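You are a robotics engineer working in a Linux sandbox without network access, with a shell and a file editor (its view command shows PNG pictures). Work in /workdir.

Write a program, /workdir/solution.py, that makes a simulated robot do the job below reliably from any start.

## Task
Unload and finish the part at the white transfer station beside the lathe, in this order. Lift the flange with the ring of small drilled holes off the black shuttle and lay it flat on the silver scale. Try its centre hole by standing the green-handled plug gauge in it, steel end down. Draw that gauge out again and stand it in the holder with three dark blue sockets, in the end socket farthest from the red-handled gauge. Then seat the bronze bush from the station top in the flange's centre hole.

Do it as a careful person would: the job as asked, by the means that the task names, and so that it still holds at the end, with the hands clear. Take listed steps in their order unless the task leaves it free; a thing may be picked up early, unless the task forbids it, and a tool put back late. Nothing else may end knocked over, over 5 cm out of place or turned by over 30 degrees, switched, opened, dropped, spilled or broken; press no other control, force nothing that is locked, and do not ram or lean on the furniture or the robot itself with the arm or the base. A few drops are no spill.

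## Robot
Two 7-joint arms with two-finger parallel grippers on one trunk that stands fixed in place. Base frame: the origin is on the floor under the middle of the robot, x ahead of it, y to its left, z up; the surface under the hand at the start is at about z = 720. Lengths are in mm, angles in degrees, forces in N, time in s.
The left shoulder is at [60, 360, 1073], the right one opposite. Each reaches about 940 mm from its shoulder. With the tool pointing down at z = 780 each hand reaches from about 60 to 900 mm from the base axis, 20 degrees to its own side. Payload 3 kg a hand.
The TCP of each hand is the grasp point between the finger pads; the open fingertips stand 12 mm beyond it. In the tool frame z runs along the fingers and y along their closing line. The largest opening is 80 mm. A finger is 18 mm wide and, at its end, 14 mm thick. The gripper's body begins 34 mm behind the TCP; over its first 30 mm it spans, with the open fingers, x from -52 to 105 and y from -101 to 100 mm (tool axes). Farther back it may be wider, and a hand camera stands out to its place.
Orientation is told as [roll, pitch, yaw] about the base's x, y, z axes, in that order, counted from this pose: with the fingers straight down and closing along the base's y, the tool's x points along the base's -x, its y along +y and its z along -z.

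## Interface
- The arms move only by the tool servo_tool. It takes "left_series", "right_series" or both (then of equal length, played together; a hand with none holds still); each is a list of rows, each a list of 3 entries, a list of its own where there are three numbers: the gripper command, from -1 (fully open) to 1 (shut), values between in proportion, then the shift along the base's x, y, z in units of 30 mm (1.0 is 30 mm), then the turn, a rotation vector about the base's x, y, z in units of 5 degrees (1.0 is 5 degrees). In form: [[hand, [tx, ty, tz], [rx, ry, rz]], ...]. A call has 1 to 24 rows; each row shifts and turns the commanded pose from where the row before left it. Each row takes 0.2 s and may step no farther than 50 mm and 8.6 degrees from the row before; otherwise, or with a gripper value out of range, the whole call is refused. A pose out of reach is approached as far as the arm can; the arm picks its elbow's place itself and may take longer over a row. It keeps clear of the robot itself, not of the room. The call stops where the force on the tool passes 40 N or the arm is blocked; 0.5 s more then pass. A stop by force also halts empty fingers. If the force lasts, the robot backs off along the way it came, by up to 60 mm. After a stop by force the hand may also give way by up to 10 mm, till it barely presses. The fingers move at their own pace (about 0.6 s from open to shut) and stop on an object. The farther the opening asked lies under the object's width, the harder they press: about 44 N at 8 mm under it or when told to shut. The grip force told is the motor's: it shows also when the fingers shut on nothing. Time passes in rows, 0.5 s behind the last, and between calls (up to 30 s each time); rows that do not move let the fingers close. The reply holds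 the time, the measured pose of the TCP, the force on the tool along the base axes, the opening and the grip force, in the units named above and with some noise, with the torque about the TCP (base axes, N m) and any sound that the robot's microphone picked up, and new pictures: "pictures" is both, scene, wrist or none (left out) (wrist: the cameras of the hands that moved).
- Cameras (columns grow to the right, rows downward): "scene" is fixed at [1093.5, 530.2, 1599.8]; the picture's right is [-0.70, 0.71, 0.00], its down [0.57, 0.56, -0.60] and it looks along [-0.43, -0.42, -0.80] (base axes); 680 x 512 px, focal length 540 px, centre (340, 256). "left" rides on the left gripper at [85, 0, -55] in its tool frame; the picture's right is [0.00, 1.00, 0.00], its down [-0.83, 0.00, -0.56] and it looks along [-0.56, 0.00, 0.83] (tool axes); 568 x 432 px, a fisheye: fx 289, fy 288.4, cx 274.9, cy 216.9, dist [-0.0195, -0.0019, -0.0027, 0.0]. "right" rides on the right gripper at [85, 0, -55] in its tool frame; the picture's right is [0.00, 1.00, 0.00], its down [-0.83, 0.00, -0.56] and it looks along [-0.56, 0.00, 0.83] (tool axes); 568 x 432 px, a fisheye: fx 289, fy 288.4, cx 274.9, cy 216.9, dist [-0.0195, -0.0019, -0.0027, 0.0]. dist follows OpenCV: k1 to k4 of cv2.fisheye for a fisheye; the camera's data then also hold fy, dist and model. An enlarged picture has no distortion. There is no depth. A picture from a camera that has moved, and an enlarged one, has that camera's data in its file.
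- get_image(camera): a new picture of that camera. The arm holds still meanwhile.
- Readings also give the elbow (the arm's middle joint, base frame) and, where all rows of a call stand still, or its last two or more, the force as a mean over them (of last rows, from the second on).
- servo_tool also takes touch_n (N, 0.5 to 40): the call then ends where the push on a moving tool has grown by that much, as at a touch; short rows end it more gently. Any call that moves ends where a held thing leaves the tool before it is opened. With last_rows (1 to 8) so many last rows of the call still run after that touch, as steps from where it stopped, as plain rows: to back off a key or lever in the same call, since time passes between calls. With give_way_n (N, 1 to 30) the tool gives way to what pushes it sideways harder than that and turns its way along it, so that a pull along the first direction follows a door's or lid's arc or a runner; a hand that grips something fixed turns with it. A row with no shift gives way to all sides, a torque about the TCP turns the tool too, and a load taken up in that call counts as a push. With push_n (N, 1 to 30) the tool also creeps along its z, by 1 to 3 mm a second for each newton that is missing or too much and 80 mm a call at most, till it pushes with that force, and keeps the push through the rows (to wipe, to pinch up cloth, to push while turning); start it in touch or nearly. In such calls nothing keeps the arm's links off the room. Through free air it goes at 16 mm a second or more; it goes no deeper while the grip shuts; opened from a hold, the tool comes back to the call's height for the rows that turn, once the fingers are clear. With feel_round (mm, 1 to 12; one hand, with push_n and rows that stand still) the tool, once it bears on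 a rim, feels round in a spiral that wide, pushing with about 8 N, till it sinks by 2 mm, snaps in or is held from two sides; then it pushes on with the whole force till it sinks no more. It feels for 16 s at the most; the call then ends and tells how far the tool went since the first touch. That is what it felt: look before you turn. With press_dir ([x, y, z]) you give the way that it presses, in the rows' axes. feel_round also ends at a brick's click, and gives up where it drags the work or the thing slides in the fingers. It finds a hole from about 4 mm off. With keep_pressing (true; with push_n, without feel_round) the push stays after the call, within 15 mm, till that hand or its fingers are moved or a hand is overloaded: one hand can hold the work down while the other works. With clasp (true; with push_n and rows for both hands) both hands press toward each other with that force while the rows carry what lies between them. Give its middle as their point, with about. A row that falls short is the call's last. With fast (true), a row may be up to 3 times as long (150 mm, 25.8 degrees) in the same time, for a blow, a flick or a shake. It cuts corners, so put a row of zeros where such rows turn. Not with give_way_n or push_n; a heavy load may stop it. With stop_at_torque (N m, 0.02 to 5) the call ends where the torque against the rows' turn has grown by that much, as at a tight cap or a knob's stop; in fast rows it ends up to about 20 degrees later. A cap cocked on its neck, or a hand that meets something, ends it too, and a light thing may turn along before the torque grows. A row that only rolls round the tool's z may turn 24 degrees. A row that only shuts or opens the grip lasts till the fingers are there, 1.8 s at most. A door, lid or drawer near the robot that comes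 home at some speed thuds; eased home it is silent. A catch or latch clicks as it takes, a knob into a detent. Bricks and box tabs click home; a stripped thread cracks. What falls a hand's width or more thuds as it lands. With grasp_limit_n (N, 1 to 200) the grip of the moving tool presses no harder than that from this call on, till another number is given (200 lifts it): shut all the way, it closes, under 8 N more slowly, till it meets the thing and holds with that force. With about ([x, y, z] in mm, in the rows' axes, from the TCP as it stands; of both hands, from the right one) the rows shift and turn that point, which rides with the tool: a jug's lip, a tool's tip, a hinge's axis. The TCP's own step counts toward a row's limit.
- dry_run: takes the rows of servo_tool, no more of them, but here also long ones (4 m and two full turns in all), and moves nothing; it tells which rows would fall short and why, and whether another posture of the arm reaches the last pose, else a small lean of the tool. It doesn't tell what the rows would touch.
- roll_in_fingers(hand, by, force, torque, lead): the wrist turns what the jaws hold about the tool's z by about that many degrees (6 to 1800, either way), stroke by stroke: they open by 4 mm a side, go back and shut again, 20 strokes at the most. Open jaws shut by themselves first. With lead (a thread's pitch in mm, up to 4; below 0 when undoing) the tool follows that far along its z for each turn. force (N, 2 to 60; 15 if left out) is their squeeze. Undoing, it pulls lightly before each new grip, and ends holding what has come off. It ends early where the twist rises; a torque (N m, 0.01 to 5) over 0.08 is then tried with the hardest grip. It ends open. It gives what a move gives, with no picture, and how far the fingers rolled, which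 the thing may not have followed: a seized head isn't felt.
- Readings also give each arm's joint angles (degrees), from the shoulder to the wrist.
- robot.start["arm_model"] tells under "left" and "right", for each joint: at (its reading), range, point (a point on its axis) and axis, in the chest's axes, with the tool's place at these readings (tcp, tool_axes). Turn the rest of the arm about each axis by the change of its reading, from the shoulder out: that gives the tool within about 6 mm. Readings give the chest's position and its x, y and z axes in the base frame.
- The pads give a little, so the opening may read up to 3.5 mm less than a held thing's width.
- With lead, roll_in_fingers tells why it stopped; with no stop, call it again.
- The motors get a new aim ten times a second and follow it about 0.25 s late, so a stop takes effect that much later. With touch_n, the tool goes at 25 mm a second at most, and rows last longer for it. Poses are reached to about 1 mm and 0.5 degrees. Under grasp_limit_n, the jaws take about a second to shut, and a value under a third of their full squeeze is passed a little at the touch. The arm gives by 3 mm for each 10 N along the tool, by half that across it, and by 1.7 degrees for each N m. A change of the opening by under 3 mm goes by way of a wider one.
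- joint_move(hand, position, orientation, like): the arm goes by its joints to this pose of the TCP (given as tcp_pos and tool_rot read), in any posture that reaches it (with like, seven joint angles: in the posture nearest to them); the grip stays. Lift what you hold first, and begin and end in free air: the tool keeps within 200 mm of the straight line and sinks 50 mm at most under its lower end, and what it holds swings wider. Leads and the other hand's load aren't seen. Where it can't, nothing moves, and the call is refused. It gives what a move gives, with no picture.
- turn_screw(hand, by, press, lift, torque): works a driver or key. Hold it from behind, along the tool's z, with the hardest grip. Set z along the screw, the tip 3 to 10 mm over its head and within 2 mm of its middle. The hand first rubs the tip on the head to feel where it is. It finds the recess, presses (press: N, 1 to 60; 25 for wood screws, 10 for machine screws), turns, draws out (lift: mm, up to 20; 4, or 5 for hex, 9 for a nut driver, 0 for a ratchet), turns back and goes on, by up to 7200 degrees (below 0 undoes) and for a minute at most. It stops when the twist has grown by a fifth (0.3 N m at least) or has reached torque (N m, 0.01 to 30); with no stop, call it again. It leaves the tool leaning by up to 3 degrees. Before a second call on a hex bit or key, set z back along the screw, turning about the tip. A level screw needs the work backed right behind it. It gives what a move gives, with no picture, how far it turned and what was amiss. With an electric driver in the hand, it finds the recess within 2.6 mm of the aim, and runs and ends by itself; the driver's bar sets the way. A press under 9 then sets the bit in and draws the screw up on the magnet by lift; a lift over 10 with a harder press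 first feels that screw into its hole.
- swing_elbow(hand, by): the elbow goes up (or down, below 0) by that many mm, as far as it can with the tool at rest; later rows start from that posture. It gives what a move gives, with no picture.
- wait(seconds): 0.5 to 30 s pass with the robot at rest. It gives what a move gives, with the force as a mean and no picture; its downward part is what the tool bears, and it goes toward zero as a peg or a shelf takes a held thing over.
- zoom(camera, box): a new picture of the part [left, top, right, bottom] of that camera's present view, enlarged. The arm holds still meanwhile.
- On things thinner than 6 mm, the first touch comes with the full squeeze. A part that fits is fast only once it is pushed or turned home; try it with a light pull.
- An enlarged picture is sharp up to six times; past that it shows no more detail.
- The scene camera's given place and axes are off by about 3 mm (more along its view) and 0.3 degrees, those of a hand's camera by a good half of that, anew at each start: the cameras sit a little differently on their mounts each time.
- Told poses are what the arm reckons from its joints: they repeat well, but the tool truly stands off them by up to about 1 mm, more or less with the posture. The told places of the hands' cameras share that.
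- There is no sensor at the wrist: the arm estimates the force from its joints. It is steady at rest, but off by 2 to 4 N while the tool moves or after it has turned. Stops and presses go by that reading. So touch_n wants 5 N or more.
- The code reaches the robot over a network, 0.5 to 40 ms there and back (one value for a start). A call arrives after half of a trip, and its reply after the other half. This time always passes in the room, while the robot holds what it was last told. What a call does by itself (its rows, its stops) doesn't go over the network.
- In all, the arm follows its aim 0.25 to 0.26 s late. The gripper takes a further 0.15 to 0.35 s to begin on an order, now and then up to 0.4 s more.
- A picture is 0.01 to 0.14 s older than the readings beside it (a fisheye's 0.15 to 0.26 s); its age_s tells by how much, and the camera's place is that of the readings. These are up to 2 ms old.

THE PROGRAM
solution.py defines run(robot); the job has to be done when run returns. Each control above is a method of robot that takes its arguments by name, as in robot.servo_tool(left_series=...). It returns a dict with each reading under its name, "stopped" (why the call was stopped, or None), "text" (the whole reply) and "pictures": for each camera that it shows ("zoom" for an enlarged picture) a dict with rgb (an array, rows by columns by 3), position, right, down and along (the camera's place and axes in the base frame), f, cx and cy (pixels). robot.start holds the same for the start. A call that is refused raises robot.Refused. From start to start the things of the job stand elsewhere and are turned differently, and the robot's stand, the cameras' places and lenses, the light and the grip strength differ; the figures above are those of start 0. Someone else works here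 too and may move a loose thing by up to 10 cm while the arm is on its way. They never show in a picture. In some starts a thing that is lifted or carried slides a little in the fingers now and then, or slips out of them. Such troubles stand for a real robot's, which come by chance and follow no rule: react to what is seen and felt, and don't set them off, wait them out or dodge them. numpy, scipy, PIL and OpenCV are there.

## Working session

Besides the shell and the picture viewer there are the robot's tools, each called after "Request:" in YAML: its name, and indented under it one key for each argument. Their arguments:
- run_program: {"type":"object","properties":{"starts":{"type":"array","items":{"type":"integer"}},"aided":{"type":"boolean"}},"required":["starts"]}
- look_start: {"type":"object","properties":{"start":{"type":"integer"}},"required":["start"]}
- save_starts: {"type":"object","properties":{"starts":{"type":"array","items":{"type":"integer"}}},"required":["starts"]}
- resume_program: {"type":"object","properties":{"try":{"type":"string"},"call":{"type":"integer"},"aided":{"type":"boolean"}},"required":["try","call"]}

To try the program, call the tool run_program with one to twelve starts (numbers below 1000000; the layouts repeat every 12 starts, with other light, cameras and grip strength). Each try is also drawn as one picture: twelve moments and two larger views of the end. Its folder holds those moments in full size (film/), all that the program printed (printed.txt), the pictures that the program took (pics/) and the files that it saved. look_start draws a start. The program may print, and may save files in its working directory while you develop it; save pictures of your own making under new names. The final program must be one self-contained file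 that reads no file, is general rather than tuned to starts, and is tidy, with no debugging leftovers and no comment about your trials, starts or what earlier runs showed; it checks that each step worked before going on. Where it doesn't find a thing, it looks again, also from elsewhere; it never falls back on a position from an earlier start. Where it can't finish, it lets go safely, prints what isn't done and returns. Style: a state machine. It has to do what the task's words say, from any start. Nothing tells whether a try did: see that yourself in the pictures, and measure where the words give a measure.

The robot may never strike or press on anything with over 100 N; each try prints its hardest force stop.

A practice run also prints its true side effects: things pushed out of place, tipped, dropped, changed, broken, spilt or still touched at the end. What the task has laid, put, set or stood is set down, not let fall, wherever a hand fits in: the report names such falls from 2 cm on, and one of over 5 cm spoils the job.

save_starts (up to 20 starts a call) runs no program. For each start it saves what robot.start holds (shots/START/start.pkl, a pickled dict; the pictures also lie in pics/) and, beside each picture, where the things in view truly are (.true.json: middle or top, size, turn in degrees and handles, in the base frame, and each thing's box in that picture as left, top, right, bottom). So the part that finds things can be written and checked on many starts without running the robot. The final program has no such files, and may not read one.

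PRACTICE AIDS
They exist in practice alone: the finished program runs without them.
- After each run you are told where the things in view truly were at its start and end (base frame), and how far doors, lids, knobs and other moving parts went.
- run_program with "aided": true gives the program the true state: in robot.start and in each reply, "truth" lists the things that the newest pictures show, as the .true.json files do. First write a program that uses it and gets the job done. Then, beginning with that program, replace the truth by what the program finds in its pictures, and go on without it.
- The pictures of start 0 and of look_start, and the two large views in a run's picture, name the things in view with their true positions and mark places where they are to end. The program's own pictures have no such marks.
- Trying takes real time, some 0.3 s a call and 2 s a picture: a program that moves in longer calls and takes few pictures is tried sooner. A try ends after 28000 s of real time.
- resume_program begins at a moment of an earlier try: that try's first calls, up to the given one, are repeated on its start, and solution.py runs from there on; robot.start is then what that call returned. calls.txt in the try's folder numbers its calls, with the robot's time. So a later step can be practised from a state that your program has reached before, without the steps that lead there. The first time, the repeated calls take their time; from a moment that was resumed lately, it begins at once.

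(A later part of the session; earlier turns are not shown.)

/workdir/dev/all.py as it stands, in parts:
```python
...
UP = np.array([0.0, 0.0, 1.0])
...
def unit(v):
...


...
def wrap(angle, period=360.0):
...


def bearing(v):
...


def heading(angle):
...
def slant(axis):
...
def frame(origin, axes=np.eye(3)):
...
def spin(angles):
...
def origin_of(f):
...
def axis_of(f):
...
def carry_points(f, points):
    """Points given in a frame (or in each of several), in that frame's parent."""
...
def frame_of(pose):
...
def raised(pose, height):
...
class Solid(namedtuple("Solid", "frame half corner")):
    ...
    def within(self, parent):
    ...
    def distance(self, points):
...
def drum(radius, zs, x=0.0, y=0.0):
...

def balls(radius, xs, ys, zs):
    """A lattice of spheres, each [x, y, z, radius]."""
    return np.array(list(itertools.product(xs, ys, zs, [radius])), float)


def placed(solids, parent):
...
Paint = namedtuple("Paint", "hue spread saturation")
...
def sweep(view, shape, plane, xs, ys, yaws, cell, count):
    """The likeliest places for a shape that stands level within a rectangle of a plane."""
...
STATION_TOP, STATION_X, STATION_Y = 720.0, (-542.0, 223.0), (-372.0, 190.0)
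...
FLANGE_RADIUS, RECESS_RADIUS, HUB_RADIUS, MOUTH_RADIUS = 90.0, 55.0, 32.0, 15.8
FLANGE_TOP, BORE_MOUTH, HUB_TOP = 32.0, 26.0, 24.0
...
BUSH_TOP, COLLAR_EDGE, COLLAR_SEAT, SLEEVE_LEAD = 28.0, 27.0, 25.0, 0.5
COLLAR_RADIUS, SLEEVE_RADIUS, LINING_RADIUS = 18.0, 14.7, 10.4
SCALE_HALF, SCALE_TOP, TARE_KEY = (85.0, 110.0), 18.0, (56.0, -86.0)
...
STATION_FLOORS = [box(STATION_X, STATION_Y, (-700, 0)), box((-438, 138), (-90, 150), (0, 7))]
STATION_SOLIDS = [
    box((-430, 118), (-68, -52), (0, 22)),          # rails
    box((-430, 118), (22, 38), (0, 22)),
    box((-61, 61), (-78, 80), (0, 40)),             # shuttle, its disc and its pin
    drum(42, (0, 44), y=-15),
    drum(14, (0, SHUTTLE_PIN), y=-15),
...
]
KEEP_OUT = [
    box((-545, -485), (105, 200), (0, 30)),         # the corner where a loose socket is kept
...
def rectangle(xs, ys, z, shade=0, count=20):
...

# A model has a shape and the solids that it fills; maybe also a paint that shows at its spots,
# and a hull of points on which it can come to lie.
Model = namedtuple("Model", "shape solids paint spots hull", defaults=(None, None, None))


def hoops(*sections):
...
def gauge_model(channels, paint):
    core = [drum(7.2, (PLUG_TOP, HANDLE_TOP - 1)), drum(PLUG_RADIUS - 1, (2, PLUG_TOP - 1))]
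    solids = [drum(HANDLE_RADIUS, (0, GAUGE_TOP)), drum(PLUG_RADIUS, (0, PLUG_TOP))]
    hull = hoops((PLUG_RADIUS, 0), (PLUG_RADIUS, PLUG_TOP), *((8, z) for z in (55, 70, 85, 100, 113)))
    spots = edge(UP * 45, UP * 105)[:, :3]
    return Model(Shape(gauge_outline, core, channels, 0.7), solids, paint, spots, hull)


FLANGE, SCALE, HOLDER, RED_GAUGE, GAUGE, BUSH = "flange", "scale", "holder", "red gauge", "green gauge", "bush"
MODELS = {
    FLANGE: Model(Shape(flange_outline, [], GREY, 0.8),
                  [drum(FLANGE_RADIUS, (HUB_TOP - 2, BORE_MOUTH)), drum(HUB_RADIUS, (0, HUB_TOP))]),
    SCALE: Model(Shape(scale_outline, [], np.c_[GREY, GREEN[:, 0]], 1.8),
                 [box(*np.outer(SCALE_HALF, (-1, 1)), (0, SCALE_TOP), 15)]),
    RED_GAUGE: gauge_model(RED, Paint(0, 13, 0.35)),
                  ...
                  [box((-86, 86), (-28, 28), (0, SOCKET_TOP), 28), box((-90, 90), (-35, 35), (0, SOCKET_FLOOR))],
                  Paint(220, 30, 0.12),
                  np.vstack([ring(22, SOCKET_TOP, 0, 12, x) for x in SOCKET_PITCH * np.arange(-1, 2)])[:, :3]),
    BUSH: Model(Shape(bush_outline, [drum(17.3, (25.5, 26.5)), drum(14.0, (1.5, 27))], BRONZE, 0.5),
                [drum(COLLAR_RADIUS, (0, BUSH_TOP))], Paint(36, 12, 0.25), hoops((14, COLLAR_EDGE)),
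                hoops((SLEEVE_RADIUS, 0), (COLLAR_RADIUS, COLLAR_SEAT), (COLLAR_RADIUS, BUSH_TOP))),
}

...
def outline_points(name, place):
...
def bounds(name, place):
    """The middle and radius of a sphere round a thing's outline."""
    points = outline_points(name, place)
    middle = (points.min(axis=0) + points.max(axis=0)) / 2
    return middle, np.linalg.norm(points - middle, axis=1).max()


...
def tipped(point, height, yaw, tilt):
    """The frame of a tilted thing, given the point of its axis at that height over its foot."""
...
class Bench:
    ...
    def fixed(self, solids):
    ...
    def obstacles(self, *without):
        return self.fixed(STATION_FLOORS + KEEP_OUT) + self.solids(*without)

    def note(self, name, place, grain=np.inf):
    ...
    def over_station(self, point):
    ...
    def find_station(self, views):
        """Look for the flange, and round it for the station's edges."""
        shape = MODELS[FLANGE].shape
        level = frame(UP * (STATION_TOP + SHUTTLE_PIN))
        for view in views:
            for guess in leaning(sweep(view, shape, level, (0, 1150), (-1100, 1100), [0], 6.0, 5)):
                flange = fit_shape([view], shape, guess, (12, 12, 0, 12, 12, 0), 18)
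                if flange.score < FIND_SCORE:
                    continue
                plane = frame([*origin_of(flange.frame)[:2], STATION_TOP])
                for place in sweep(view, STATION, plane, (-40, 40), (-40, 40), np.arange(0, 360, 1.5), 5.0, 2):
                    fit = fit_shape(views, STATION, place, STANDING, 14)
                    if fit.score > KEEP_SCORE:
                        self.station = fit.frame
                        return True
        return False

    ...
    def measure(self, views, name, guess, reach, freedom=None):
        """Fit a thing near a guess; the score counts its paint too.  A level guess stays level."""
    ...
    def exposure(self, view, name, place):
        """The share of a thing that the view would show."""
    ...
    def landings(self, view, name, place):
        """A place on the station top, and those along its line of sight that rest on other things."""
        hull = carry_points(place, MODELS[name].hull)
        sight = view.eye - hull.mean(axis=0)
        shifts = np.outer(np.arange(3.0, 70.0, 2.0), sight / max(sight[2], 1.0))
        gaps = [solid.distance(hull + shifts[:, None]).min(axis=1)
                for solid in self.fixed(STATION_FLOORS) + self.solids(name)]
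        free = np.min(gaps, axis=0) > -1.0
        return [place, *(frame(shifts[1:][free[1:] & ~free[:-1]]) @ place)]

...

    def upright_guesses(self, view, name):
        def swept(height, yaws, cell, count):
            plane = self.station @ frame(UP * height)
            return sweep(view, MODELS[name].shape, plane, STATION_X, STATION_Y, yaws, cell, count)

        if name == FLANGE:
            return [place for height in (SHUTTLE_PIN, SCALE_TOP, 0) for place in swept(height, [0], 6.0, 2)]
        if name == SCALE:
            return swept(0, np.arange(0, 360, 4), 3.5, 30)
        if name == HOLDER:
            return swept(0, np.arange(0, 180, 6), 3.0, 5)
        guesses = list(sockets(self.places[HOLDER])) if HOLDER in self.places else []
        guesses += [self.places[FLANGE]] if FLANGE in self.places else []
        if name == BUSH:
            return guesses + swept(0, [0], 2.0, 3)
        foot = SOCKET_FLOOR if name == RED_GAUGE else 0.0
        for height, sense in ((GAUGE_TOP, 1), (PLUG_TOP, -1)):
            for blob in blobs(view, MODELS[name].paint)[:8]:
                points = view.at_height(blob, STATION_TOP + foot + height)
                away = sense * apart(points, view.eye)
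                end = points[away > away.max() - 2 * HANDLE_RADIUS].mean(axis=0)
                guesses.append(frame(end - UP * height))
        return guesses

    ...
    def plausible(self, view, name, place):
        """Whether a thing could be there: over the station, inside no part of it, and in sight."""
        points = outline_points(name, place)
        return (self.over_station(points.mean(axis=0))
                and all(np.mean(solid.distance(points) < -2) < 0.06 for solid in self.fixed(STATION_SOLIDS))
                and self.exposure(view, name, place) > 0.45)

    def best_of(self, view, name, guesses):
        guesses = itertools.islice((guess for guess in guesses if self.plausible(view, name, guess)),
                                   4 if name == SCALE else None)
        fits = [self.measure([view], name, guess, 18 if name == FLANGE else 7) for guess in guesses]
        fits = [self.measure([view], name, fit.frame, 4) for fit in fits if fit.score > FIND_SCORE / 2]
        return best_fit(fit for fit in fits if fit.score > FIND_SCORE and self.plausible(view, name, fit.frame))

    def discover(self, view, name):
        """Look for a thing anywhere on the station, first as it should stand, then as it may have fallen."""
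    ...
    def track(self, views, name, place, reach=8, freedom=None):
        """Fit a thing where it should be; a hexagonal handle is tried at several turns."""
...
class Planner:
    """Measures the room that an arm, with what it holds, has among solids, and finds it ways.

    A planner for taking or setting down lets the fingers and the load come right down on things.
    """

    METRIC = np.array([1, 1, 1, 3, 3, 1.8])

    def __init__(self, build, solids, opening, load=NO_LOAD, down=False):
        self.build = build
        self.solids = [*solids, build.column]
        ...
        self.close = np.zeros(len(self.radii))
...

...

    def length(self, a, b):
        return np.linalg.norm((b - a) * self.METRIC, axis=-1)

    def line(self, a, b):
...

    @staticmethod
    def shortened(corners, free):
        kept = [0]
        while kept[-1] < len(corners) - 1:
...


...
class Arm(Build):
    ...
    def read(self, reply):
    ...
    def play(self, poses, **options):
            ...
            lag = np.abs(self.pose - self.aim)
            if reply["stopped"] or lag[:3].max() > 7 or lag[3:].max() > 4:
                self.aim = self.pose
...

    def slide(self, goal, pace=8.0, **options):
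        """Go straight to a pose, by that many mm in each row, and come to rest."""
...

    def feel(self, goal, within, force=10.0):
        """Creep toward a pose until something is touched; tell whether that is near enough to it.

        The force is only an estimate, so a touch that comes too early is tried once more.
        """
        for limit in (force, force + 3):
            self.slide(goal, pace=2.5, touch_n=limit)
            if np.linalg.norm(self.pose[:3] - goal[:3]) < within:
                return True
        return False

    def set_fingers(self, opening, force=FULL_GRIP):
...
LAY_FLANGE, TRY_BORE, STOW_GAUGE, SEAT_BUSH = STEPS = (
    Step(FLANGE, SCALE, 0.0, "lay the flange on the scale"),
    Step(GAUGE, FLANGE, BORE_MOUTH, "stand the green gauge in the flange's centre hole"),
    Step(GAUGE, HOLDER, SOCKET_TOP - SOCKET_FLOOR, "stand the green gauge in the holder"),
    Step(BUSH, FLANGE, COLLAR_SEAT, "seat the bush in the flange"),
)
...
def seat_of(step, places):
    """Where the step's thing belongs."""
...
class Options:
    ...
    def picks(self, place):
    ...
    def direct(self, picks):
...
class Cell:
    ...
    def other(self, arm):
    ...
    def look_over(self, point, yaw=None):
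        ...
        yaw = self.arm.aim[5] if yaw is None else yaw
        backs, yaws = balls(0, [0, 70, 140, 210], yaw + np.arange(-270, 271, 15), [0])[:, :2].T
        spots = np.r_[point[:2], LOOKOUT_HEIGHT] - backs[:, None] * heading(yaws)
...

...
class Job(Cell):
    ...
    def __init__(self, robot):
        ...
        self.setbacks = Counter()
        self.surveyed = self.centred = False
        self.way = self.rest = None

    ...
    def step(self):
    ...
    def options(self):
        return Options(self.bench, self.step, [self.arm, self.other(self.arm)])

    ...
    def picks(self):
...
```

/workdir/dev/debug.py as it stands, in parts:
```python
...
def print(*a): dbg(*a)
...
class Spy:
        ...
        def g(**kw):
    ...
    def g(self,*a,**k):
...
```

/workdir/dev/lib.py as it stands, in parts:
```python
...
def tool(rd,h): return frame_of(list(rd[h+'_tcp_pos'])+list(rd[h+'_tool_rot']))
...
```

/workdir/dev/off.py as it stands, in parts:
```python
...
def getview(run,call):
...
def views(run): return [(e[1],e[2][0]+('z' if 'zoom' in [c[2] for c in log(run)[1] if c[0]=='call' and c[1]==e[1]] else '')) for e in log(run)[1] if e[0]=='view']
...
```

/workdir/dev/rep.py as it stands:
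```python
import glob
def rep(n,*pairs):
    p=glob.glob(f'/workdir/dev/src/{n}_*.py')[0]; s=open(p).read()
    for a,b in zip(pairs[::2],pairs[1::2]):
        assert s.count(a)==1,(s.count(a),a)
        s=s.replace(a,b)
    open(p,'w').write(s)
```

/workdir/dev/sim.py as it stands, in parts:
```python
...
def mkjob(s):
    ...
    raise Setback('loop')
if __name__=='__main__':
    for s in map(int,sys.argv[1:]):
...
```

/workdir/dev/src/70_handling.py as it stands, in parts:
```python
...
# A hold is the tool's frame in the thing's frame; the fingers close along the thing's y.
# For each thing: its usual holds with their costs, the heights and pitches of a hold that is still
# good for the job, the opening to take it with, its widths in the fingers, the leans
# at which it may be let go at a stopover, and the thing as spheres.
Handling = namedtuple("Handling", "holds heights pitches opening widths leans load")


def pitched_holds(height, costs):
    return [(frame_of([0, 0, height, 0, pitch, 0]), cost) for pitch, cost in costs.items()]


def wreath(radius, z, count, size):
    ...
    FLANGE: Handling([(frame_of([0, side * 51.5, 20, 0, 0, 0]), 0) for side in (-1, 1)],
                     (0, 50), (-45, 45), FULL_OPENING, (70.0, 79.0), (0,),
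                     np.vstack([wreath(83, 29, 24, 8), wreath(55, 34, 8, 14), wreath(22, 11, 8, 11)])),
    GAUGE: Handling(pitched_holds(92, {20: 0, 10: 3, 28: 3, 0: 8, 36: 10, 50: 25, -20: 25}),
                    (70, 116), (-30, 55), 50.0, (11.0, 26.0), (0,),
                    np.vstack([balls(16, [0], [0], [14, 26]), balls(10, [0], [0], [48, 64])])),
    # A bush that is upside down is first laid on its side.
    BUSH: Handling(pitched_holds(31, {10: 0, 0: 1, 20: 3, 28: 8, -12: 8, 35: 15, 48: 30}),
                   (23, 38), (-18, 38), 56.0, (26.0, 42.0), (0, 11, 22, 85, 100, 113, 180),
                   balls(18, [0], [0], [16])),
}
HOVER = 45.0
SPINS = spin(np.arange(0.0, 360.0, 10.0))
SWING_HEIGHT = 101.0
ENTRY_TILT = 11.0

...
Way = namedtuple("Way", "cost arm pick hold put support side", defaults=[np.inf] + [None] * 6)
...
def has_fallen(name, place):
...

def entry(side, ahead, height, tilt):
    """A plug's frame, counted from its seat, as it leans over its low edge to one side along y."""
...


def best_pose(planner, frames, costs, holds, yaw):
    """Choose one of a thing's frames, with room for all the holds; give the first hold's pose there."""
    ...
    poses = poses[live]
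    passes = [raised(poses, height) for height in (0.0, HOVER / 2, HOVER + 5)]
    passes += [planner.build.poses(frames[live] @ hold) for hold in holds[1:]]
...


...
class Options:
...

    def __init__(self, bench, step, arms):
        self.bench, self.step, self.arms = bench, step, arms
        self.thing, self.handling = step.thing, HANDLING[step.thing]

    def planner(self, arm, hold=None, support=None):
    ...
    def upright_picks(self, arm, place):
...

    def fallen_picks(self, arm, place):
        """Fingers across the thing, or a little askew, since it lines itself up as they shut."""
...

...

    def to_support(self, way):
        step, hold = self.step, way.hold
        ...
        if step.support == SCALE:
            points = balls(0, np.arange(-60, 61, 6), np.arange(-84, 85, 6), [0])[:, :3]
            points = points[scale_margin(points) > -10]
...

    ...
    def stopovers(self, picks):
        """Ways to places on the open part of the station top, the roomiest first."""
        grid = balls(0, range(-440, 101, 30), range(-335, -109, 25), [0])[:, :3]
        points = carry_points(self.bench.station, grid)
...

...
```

```bash
cd /workdir/dev; cat > mc.py <<'E'
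"""Monte Carlo of fallen things: rest poses"""
from sim import *
import sim
sim.VERB=False
def setup(s,step):
    j=mkjob(s); b=j.bench
    b.note(FLANGE,b.places[SCALE]@frame(UP*SCALE_TOP))
    if step is SEAT_BUSH: b.note(GAUGE,seat_of(STOW_GAUGE,b.places))
    j.steps=list(STEPS[STEPS.index(step):]); return j
def fall(j,rng):
    b=j.bench; th=j.step.thing; hull=MODELS[th].hull
    solids=b.fixed(STATION_FLOORS)+b.solids(th)+placed([drum(90,(24,32))],b.places[FLANGE])
    gap=lambda P:np.min([s.distance(carry_points(P,hull)).min(axis=-1) for s in solids],axis=0)
    a=origin_of(b.places[th]) if j.step is not STOW_GAUGE else origin_of(b.places[FLANGE]); c=origin_of(seat_of(j.step,b.places))
    com=30 if th==GAUGE else 15; t0=94 if th==GAUGE else 83
    while 1:
        p=a+rng.uniform()*(c-a)+rng.normal(0,20 if th==GAUGE else 35,3); yaw=rng.uniform(0,360)
        zs=np.arange(734.,800,1.5); best=None
        for tilt in ([94,88,82,76,70,62,54,100,108] if th==GAUGE else [83]):
            P=frame(np.outer(zs,UP))@tipped(np.r_[p[:2],0],com,yaw,tilt); g=gap(P)>-1.2
            if not g[-1]: continue
            k=len(zs)-np.argmin(g[::-1]) if not g.all() else 0
            if best is None or k<best[0]: best=k,P[k],tilt
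        if best is None or best[0]>8: continue
        P=best[1]
        if best[2]==t0:
            d=heading(yaw+rng.choice([-90,90])); 
            for _ in range(int(rng.exponential(15 if th==GAUGE else 40)/2)):
                Q=frame(2*d)@P
                if gap(Q)<-1.3: break
                P=Q
        x,y,_=(carry_points(P,UP[None]*com)[0]-origin_of(b.station))@b.station[:3,:3]
        if STATION_X[0]<x<STATION_X[1] and STATION_Y[0]<y<STATION_Y[1]: return P
if __name__=='__main__':
    rng=np.random.default_rng(0); D=[]
    for s in range(12):
        for k,n in ((1,6),(2,4),(3,8)):
            j=setup(s,STEPS[k])
            D+=[(s,k,fall(j,rng)) for _ in range(n)]
    pickle.dump(D,open('falls.pkl','wb'))
E
time python3 mc.py
cat > mc2.py <<'E'
from mc import *
D=pickle.load(open('falls.pkl','rb')); J={}; res=[]; t=time.time()
for s,k,P in D:
    if (s,k) not in J: J={(s,k):setup(s,STEPS[k])}
    j=J[s,k]; j.bench.note(j.step.thing,P); picks=j.picks(); w=j.options.direct(picks)
    res.append((s,k,len(picks),w.cost,np.linalg.inv(j.bench.station)@P))
for th,ks in(('gauge',(1,2)),('bush',(3,))):
    r=[x for x in res if x[1] in ks]; print(th,len(r),'pickable',sum(x[2]>0 for x in r),'direct',sum(x[3]<1e9 for x in r))
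print((time.time()-t)/len(D))
im=np.full((620,820,3),255,np.uint8); px=lambda p:(int(p[0]+570),int(220-p[1]))
for so in STATION_FLOORS+STATION_SOLIDS:
    o=origin_of(so.frame); cv2.rectangle(im,px(o-so.half),px(o+so.half),(120,120,120),1)
for i,(s,k,n,c,P) in enumerate(res):
    col=(0,160,0) if c<1e9 else (255,120,0) if n else (0,0,255); a,b=carry_points(P,np.array([[0,0,0],[0,0,115 if k<3 else 28.]]))
    cv2.line(im,px(a),px(b),col,1 if k<3 else 3); cv2.circle(im,px(a),4,col,-1)
    if not n: cv2.putText(im,str(i),px(a),0,0.4,(0,0,0))
cv2.imwrite('a.png',im)
E
time python3 mc2.py
```

```text
gauge 120 pickable 92 direct 87
bush 96 pickable 35 direct 0
0.35082154914184854
real	0m31.942s
user	0m31.425s
sys	0m0.744s

real	1m16.162s
user	1m15.637s
sys	0m0.796s
```

View /workdir/dev/a.png

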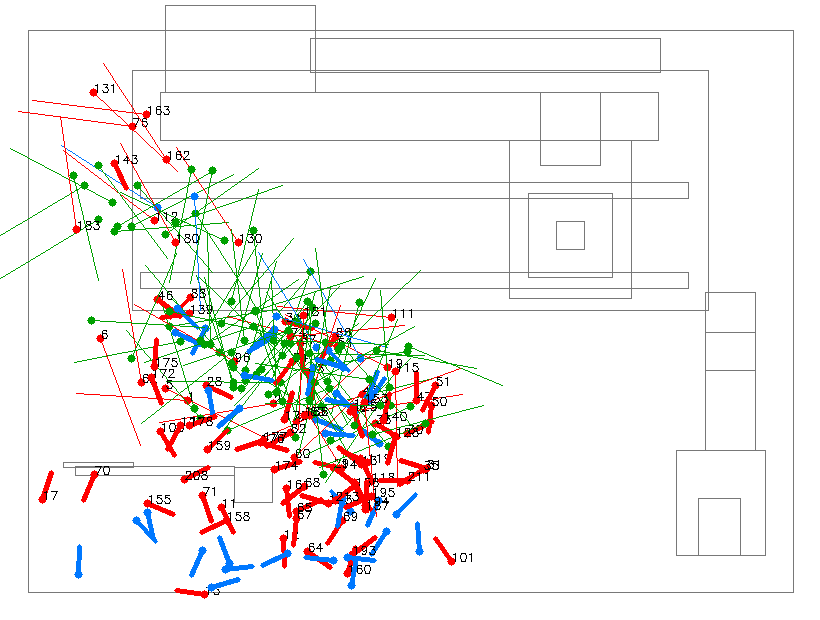

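```bash
cd /workdir/dev; python3 - <<'E'
from off import *
j,v=getview('015_start11',251); print(j.T.get('bronze bush'))
j,v=getview('016_start30',152); print(j.T.get('green plug gauge')); print(j.T.keys())
print([x for x in views('016_start33') if x[0]<75])
E
python3 off.py 016_start33 26 27 38 39 41 42
```

```text
{'name': 'bronze bush', 'centre': [763.0, 8.0, 737.0], 'size': [36.0, 36.0, 28.0], 'yaw': -140.0, 'tilt': 83, 'foot_top_z': [714.0, 759.0], 'held': False}
{'name': 'green plug gauge', 'centre': [660.0, -66.0, 733.0], 'size': [30.0, 30.0, 115.0], 'yaw': -99.0, 'tilt': 95, 'foot_top_z': [708.0, 758.0], 'held': False}
dict_keys(['bronze bush', 'parts scale', 'drilled flange', 'shuttle', 'gauge holder', 'left gauge socket', 'drilled flange bore', 'green plug gauge', 'red plug gauge'])
[(1, 's'), (2, 'l'), (3, 'r'), (6, 'l'), (8, 'l'), (10, 'l'), (19, 'l'), (22, 's'), (23, 'l'), (26, 'l'), (27, 's'), (28, 'l'), (38, 'l'), (39, 's'), (41, 'l'), (42, 's'), (47, 'r'), (48, 's'), (53, 'l'), (54, 's'), (56, 'l'), (57, 's'), (59, 'l'), (60, 's'), (63, 'r'), (64, 's'), (66, 's'), (67, 'sz'), (68, 'sz'), (69, 'sz'), (70, 'sz'), (71, 'sz'), (72, 'sz')]
```

View /workdir/dev/a.png

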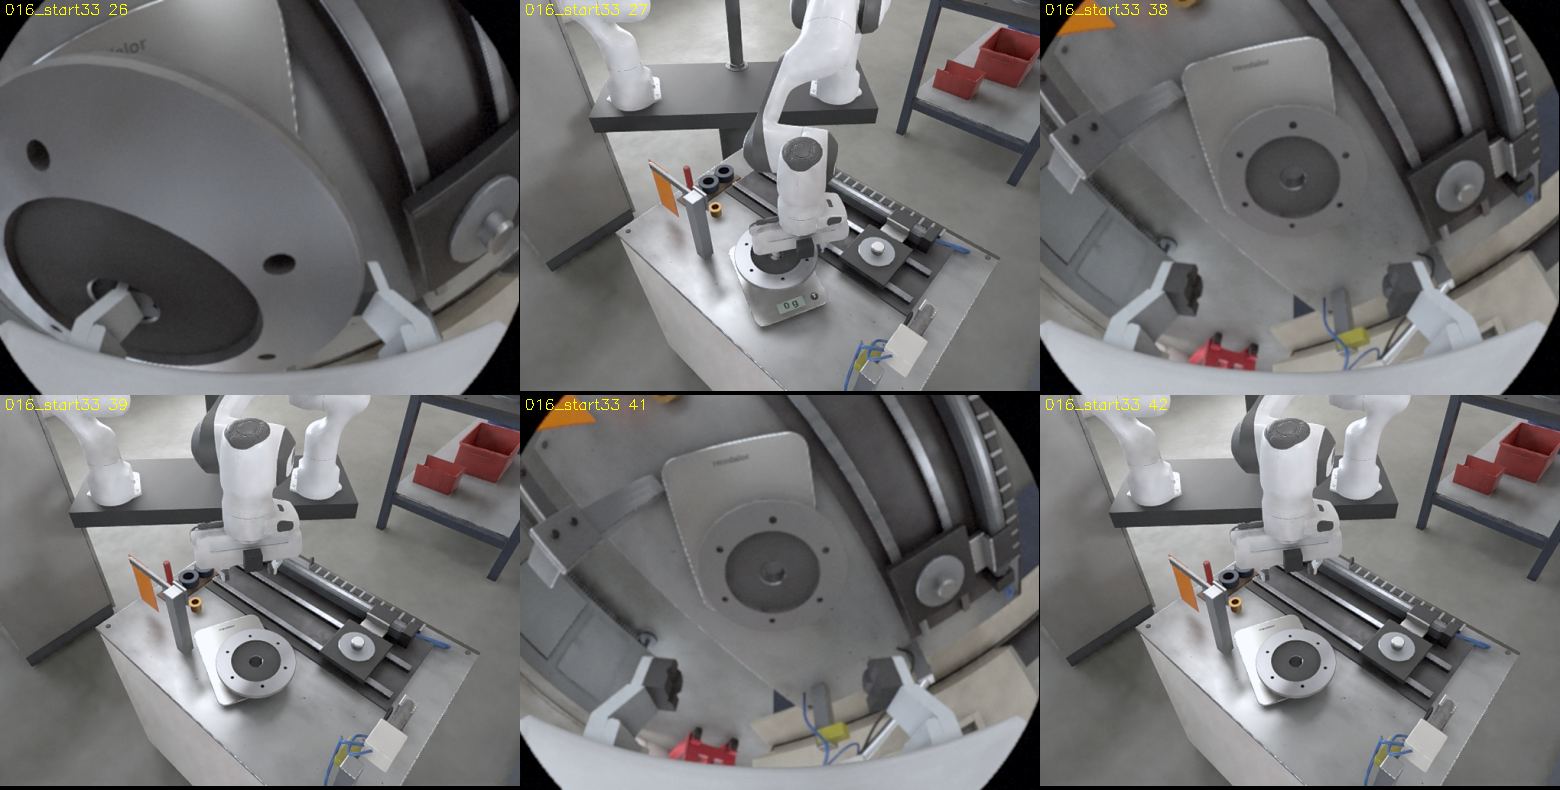

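```bash
cd /workdir/dev; grep -h "scale ok" ../runs/01[56]*/dbg.txt | tr -d '\n'; echo; python3 - <<'E'
from rep import rep
rep(30,'''KEEP_OUT = [''','''FLANGE_RIM = drum(FLANGE_RADIUS, (HUB_TOP, FLANGE_TOP))
KEEP_OUT = [''')
rep(40,'''        return self.fixed(STATION_FLOORS + KEEP_OUT) + self.solids(*without)
''','''        rims = [FLANGE_RIM.within(self.places[FLANGE])] if FLANGE in self.places.keys() - without else []
        return self.fixed(STATION_FLOORS + KEEP_OUT) + self.solids(*without) + rims
''',
'''                        self.station = fit.frame
''','''                        self.station = fit.frame
                        self.note(FLANGE, flange.frame)
''',
'''        if name == SCALE:
            return swept(0, np.arange(0, 360, 4), 3.5, 30)
''','''        if name == SCALE:
            return self.scale_guesses(view, swept(0, np.arange(0, 360, 4), 3.5, 30))
''',
'''    def upright_guesses(self, view, name):
''','''    def scale_guesses(self, view, anywhere):
        """Near where it was, the scale may be half hidden; so more places are tried there."""
        guesses = list(itertools.islice((place for place in anywhere if self.plausible(view, SCALE, place)), 4))
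        if SCALE in self.places:
            for yaws in np.arange(-14, 166, 4).reshape(5, -1):
                guesses += sweep(view, MODELS[SCALE].shape, self.places[SCALE], (-120, 120), (-120, 120), yaws, 3.5, 2)
        return [place @ spin(flip) for place in guesses for flip in (0, 180)]

    def upright_guesses(self, view, name):
''',
'''                and self.exposure(view, name, place) > 0.45)''','''                and self.exposure(view, name, place) > (0.25 if name == SCALE else 0.45))''',
'''        guesses = itertools.islice((guess for guess in guesses if self.plausible(view, name, guess)),
                                   4 if name == SCALE else None)
        fits = [self.measure([view], name, guess, 18 if name == FLANGE else 7) for guess in guesses]
''','''        fits = [self.measure([view], name, guess, 18 if name == FLANGE else 7)
                for guess in guesses if self.plausible(view, name, guess)]
''')
E
cat > t30.py <<'E'
from off import *
run='016_start33'
for c,k in views(run):
    if not 38<=c<=72 and c not in(139,174): continue
    j,v=getview(run,c); t=time.time(); j.bench.places[SCALE]=frame([810,101,720])@spin(109); f=j.bench.discover(v,SCALE); tr=frame([772,65,720])@spin(109)
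    print(c,k,'%.2f'%f.score,origin_of(f.frame),'%.0f'%bearing(f.frame[:3,0]),'exp %.2f'%j.bench.exposure(v,SCALE,f.frame),'| true: exp %.2f score %.2f'%(j.bench.exposure(v,SCALE,tr),j.bench.track([v],SCALE,tr).score),'%.1fs'%(time.time()-t))
E
python3 t30.py
```

```text
    scale ok [0.83]    scale ok [0.91]    scale ok [0.91]    scale ok [0.67]    scale ok [0.84]    scale ok [0.83]    scale ok [0.86]    scale ok [0.84]    scale ok [0.83]    scale ok [0.86]    scale ok [0.87]    scale ok [0.88]    scale ok [0.7]    scale ok [0.93]    scale ok [0.82]    scale ok [0.91]
38 l 0.98 [771.4  65.6 720. ] 108 exp 0.37 | true: exp 0.37 score 0.98 1.7s
39 s 0.94 [770.8  70.  720. ] 109 exp 0.39 | true: exp 0.37 score 0.94 1.8s
41 l 0.98 [771.3  65.6 720. ] 108 exp 0.37 | true: exp 0.37 score 0.98 1.8s
42 s 0.94 [770.8  70.  720. ] 109 exp 0.39 | true: exp 0.37 score 0.94 1.2s
47 r 0.99 [771.7  63.  720. ] 108 exp 0.39 | true: exp 0.38 score 0.99 1.3s
48 s 0.94 [770.9  69.2 720. ] 110 exp 0.39 | true: exp 0.37 score 0.94 1.4s
53 l 0.99 [766.8  66.2 720. ] 109 exp 0.37 | true: exp 0.36 score 0.99 1.3s
54 s 0.94 [770.9  70.  720. ] 109 exp 0.39 | true: exp 0.37 score 0.94 1.2s
56 l 0.89 [770.8  69.  720. ] 110 exp 0.32 | true: exp 0.31 score 0.89 1.1s
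57 s 0.94 [770.8  70.  720. ] 109 exp 0.39 | true: exp 0.37 score 0.94 1.1s
59 l 0.97 [771.4  66.9 720. ] 109 exp 0.37 | true: exp 0.36 score 0.95 0.9s
60 s 0.92 [770.8  69.9 720. ] 109 exp 0.39 | true: exp 0.37 score 0.92 1.1s
63 r 0.70 [772.7  62.8 720. ] 109 exp 0.28 | true: exp 0.27 score 0.78 1.4s
64 s 0.94 [770.8  70.  720. ] 109 exp 0.39 | true: exp 0.37 score 0.94 1.2s
66 s 0.92 [770.8  70.  720. ] 109 exp 0.39 | true: exp 0.37 score 0.92 1.4s
67 sz 0.98 [771.5  70.2 720. ] 109 exp 0.39 | true: exp 0.37 score 0.95 1.4s
68 sz 0.00 [0. 0. 0.] 0 exp 0.87 | true: exp 0.26 score 0.99 1.1s
69 sz 0.58 [685.9 167.8 720. ] 45 exp 0.31 | true: exp 0.17 score 1.00 0.8s
70 sz 0.76 [484.2 148.7 720. ] -135 exp 0.32 | true: exp 0.17 score 0.94 0.8s
71 sz 1.00 [771.7  70.2 720. ] 109 exp 0.39 | true: exp 0.37 score 1.00 1.3s
72 sz 0.00 [0. 0. 0.] 0 exp 0.87 | true: exp 0.35 score 0.98 1.1s
139 sz 0.00 [0. 0. 0.] 0 exp 0.87 | true: exp 0.17 score 1.00 0.8s
174 sz 0.00 [0. 0. 0.] 0 exp 0.44 | true: exp 0.04 score 0.00 0.8s
```

```bash
cd /workdir/dev; python3 - <<'E'
from rep import rep
rep(30,'''# A model has a shape and the solids that it fills; maybe also a paint that shows at its spots,
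# and a hull of points on which it can come to lie.
Model = namedtuple("Model", "shape solids paint spots hull", defaults=(None, None, None))
''','''# A model has a shape, the solids that it fills and a hull of points on which it can come to rest;
# maybe also a paint that shows at its spots.
Model = namedtuple("Model", "shape solids hull paint spots", defaults=(None, None))
''',
'''solids, paint, spots, hull)''','''solids, hull, paint, spots)''',
'''drum(HUB_RADIUS, (0, HUB_TOP))]),''','''drum(HUB_RADIUS, (0, HUB_TOP))],
                  hoops((HUB_RADIUS, 0), (FLANGE_RADIUS, HUB_TOP), (FLANGE_RADIUS, FLANGE_TOP))),''',
'''(0, SCALE_TOP), 15)]),''','''(0, SCALE_TOP), 15)],
                 lattice(np.linspace(-70, 70, 6), np.linspace(-95, 95, 8))),''',
'''                  Paint(220, 30, 0.12),''','''                  lattice(np.linspace(-80, 80, 8), (-25, 0, 25)), Paint(220, 30, 0.12),''',
'''                [drum(COLLAR_RADIUS, (0, BUSH_TOP))], Paint(36, 12, 0.25), hoops((14, COLLAR_EDGE)),
                hoops((SLEEVE_RADIUS, 0), (COLLAR_RADIUS, COLLAR_SEAT), (COLLAR_RADIUS, BUSH_TOP))),''',
'''                [drum(COLLAR_RADIUS, (0, BUSH_TOP))],
                hoops((SLEEVE_RADIUS, 0), (COLLAR_RADIUS, COLLAR_SEAT), (COLLAR_RADIUS, BUSH_TOP)),
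                Paint(36, 12, 0.25), hoops((13, 3), (13, 15), (14, COLLAR_EDGE))),''')
rep(10,'''def balls(radius, xs, ys, zs):
    """A lattice of spheres, each [x, y, z, radius]."""
    return np.array(list(itertools.product(xs, ys, zs, [radius])), float)
''','''def combinations(*choices):
    return np.array(list(itertools.product(*choices)), float)


def lattice(xs, ys):
    return combinations(xs, ys, [0])


def balls(radius, xs, ys, zs):
    """A lattice of spheres, each [x, y, z, radius]."""
    return combinations(xs, ys, zs, [radius])
''')
rep(40,'''        points = outline_points(name, place)
        return (self.over_station(points.mean(axis=0))
                and all(np.mean(solid.distance(points) < -2) < 0.06 for solid in self.fixed(STATION_SOLIDS))
''','''        hull = carry_points(place, MODELS[name].hull)
        gaps = np.min([solid.distance(hull + 8 * UP) for solid in self.fixed(STATION_SOLIDS)], axis=0)
        return (self.over_station(hull.mean(axis=0)) and np.mean(gaps < -2) < 0.06
''')

rep(60,'''lag[:3].max() > 7 or lag[3:].max() > 4''','''lag[:3].max() > 15 or lag[3:].max() > 6''',
'''    def feel(self, goal, within, force=10.0):
        """Creep toward a pose until something is touched; tell whether that is near enough to it.

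        The force is only an estimate, so a touch that comes too early is tried once more.
        """
        for limit in (force, force + 3):
            self.slide(goal, pace=2.5, touch_n=limit)
            if np.linalg.norm(self.pose[:3] - goal[:3]) < within:
                return True
        return False
''','''    def feel(self, goal, within, forces=(10.0, 13.0)):
        """Creep down to a pose until something is touched; tell whether that is near enough to it.

        The force is only an estimate, so a touch that comes too early is tried again.
        """
        for force in forces:
            self.slide(goal, pace=2.5, touch_n=force)
            near = np.linalg.norm(self.pose[:3] - goal[:3]) < within
            if self.pose[2] > self.aim[2] + 1.5:
                self.slide(raised(self.aim, self.pose[2] - self.aim[2]))
            if near:
                return True
        return False
''')

rep(70,'''# For each thing: its usual holds with their costs, the heights and pitches of a hold that is still
# good for the job, the opening to take it with, its widths in the fingers, the leans
# at which it may be let go at a stopover, and the thing as spheres.
Handling = namedtuple("Handling", "holds heights pitches opening widths leans load")
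''','''# For each thing: its usual holds with their costs, the heights and pitches of a hold that is still
# good for the job, the opening to take it with, its widths in the fingers, the thing as spheres,
# the leans at which it may be let go at a stopover, and the grips for when it has fallen.
Handling = namedtuple("Handling", "holds heights pitches opening widths load leans grips")

# A grip is at a height along a fallen thing, with the fingers up to so far askew.
# A makeshift grip only serves to bring the thing into the open.
Grip = namedtuple("Grip", "height skew makeshift")
''',
'''(70.0, 79.0), (0,),
                     np.vstack([wreath(83, 29, 24, 8), wreath(55, 34, 8, 14), wreath(22, 11, 8, 11)])),''',
'''(70.0, 79.0),
                     np.vstack([wreath(83, 29, 24, 8), wreath(55, 34, 8, 14), wreath(22, 11, 8, 11)]), (0,), []),''',
'''                    (70, 116), (-30, 55), 50.0, (11.0, 26.0), (0,),
                    np.vstack([balls(16, [0], [0], [14, 26]), balls(10, [0], [0], [48, 64])])),''',
'''                    (70, 112), (-30, 55), 44.0, (11.0, 33.0),
                    np.vstack([balls(16, [0], [0], [14, 26]), balls(10, [0], [0], range(46, 107, 15))]), (0, 94),
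                    [Grip(101, 30, False), Grip(85, 30, False), Grip(105, 45, True), Grip(78, 45, True),
                     Grip(52, 30, True), Grip(17, 15, True)]),''',
'''                   (23, 38), (-18, 38), 56.0, (26.0, 42.0), (0, 11, 22, 85, 100, 113, 180),
                   balls(18, [0], [0], [16])),''',
'''                   (23, 38), (-18, 38), 52.0, (22.0, 46.0), balls(18, [0], [0], [16]),
                   (0, 11, 22, 85, 100, 113, 180), [Grip(26, 15, False), Grip(14, 90, True)]),''',
'''HOVER = 45.0
''','''HOVER, LIFT = 45.0, 55.0
''',
'''SWING_HEIGHT = 101.0
''','',
'''(0.0, HOVER / 2, HOVER + 5)]''','''(0.0, LIFT / 2, LIFT)]''',
'''def entry(side''','''def lined_up(axis, point, height, tool):
    """The hold on a fallen thing; it turns about the gripped point to line up with the fingers."""
    across = tool[:3, 1]
    if abs(axis @ across) > 0.71:
        axis, across = across * np.sign(axis @ across), unit(np.cross(UP, across))
    else:
        axis = unit(axis - (axis @ across) * across)
    return np.linalg.inv(frame(point - height * axis, np.c_[np.cross(across, axis), across, axis])) @ tool


def entry(side''',
'''balls(0, np.arange(-60, 61, 6), np.arange(-84, 85, 6), [0])[:, :3]''','''lattice(range(-60, 61, 6), range(-84, 85, 6))''',
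'''balls(0, range(-440, 101, 30), range(-335, -109, 25), [0])[:, :3]''','''lattice(range(-440, 101, 30), range(-335, -109, 25))''')
s=open('src/70_handling.py').read()
a=s.index('    def fallen_picks'); b=s.index('    def to_support')
s=s[:a]+'''    def fallen_picks(self, arm, place, grip):
        axis = axis_of(place)
        if slant(axis) > 160:
            grip = grip._replace(height=6.0, skew=90)
        point = origin_of(place) + grip.height * axis
        swings = self.thing == GAUGE and not grip.makeshift
        rises, asides, rolls, skews, flips = combinations(
            (4.5, 7.5) if self.thing == GAUGE else (0, 3.5, 7), (0, -5, 5) if grip.makeshift else (0,),
            (0, -16, 16) if grip.makeshift else (0,), range(-grip.skew, grip.skew + 1, 15), (0, 180)).T
        yaws = bearing(axis) + flips + skews
        points = point + np.outer(rises, UP) + asides[:, None] * heading(yaws + 90)
        costs = rises + np.abs(asides) + (slant(axis) < 160) * wrap(skews, 90) ** 2 / 30
        for pitch in (0, 15, -15, 30, -25, 42):
            tools = frame_of(np.c_[points, rolls, np.full(len(yaws), pitch), yaws])
            pose, cost = best_pose(self.planner(arm), tools, costs + 0.3 * abs(pitch), [np.eye(4)], arm.aim[5])
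            if cost < np.inf:
                yield Way(cost, arm, pose, lined_up(UP if swings else axis, point, grip.height, frame_of(pose)))

    def picks(self, place, makeshift=False):
        """The ways to take the thing, the best first; those like one that has failed cost more."""
        picks = []
        for rank, arm in enumerate(self.arms):
            ways = self.upright_picks(arm, place)
            if has_fallen(self.thing, place):
                ways = [way for grip in self.handling.grips if grip.makeshift == makeshift
                        for way in self.fallen_picks(arm, place, grip)]
            picks += [way._replace(cost=way.cost + 4 * rank + 15 * self.failures(way.pick))
                      for way in ways if way.cost < np.inf]
        return sorted(picks, key=lambda way: way.cost)

    def failures(self, pose):
        return sum(Planner.length(pose, failed) < 20 for failed in self.failed)

'''+s[b:]
s=s.replace('''    def __init__(self, bench, step, arms):
        self.bench, self.step, self.arms = bench, step, arms
''','''    def __init__(self, bench, step, arms, failed):
        self.bench, self.step, self.arms, self.failed = bench, step, arms, failed
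''')
open('src/70_handling.py','w').write(s)
rep(50,'''    METRIC = np.array([1, 1, 1, 3, 3, 1.8])

''','','''    def length(self, a, b):
        return np.linalg.norm((b - a) * self.METRIC, axis=-1)''','''    @staticmethod
    def length(a, b):
        return np.linalg.norm((b - a) * [1, 1, 1, 3, 3, 1.8], axis=-1)''')
rep(80,'''[self.arm, self.other(self.arm)])''','''[self.arm, self.other(self.arm)], self.failed_picks)''',
'''        self.surveyed = self.centred = False
''','''        self.failed_picks = []
        self.surveyed = self.centred = False
''','''balls(0, [0, 70, 140, 210], yaw + np.arange(-270, 271, 15), [0])[:, :2].T''','''combinations([0, 70, 140, 210], yaw + np.arange(-270, 271, 15)).T''')
E
sed -i 's/picks=j.picks(); w=j.options.direct(picks)/picks=j.picks(); w=Way(0.0) if picks else Way(); picks=picks or j.options.picks(P,True)/' mc2.py; python3 mc2.py
```

```text
gauge 120 pickable 120 direct 102
bush 96 pickable 71 direct 37
0.5997075317082582
```

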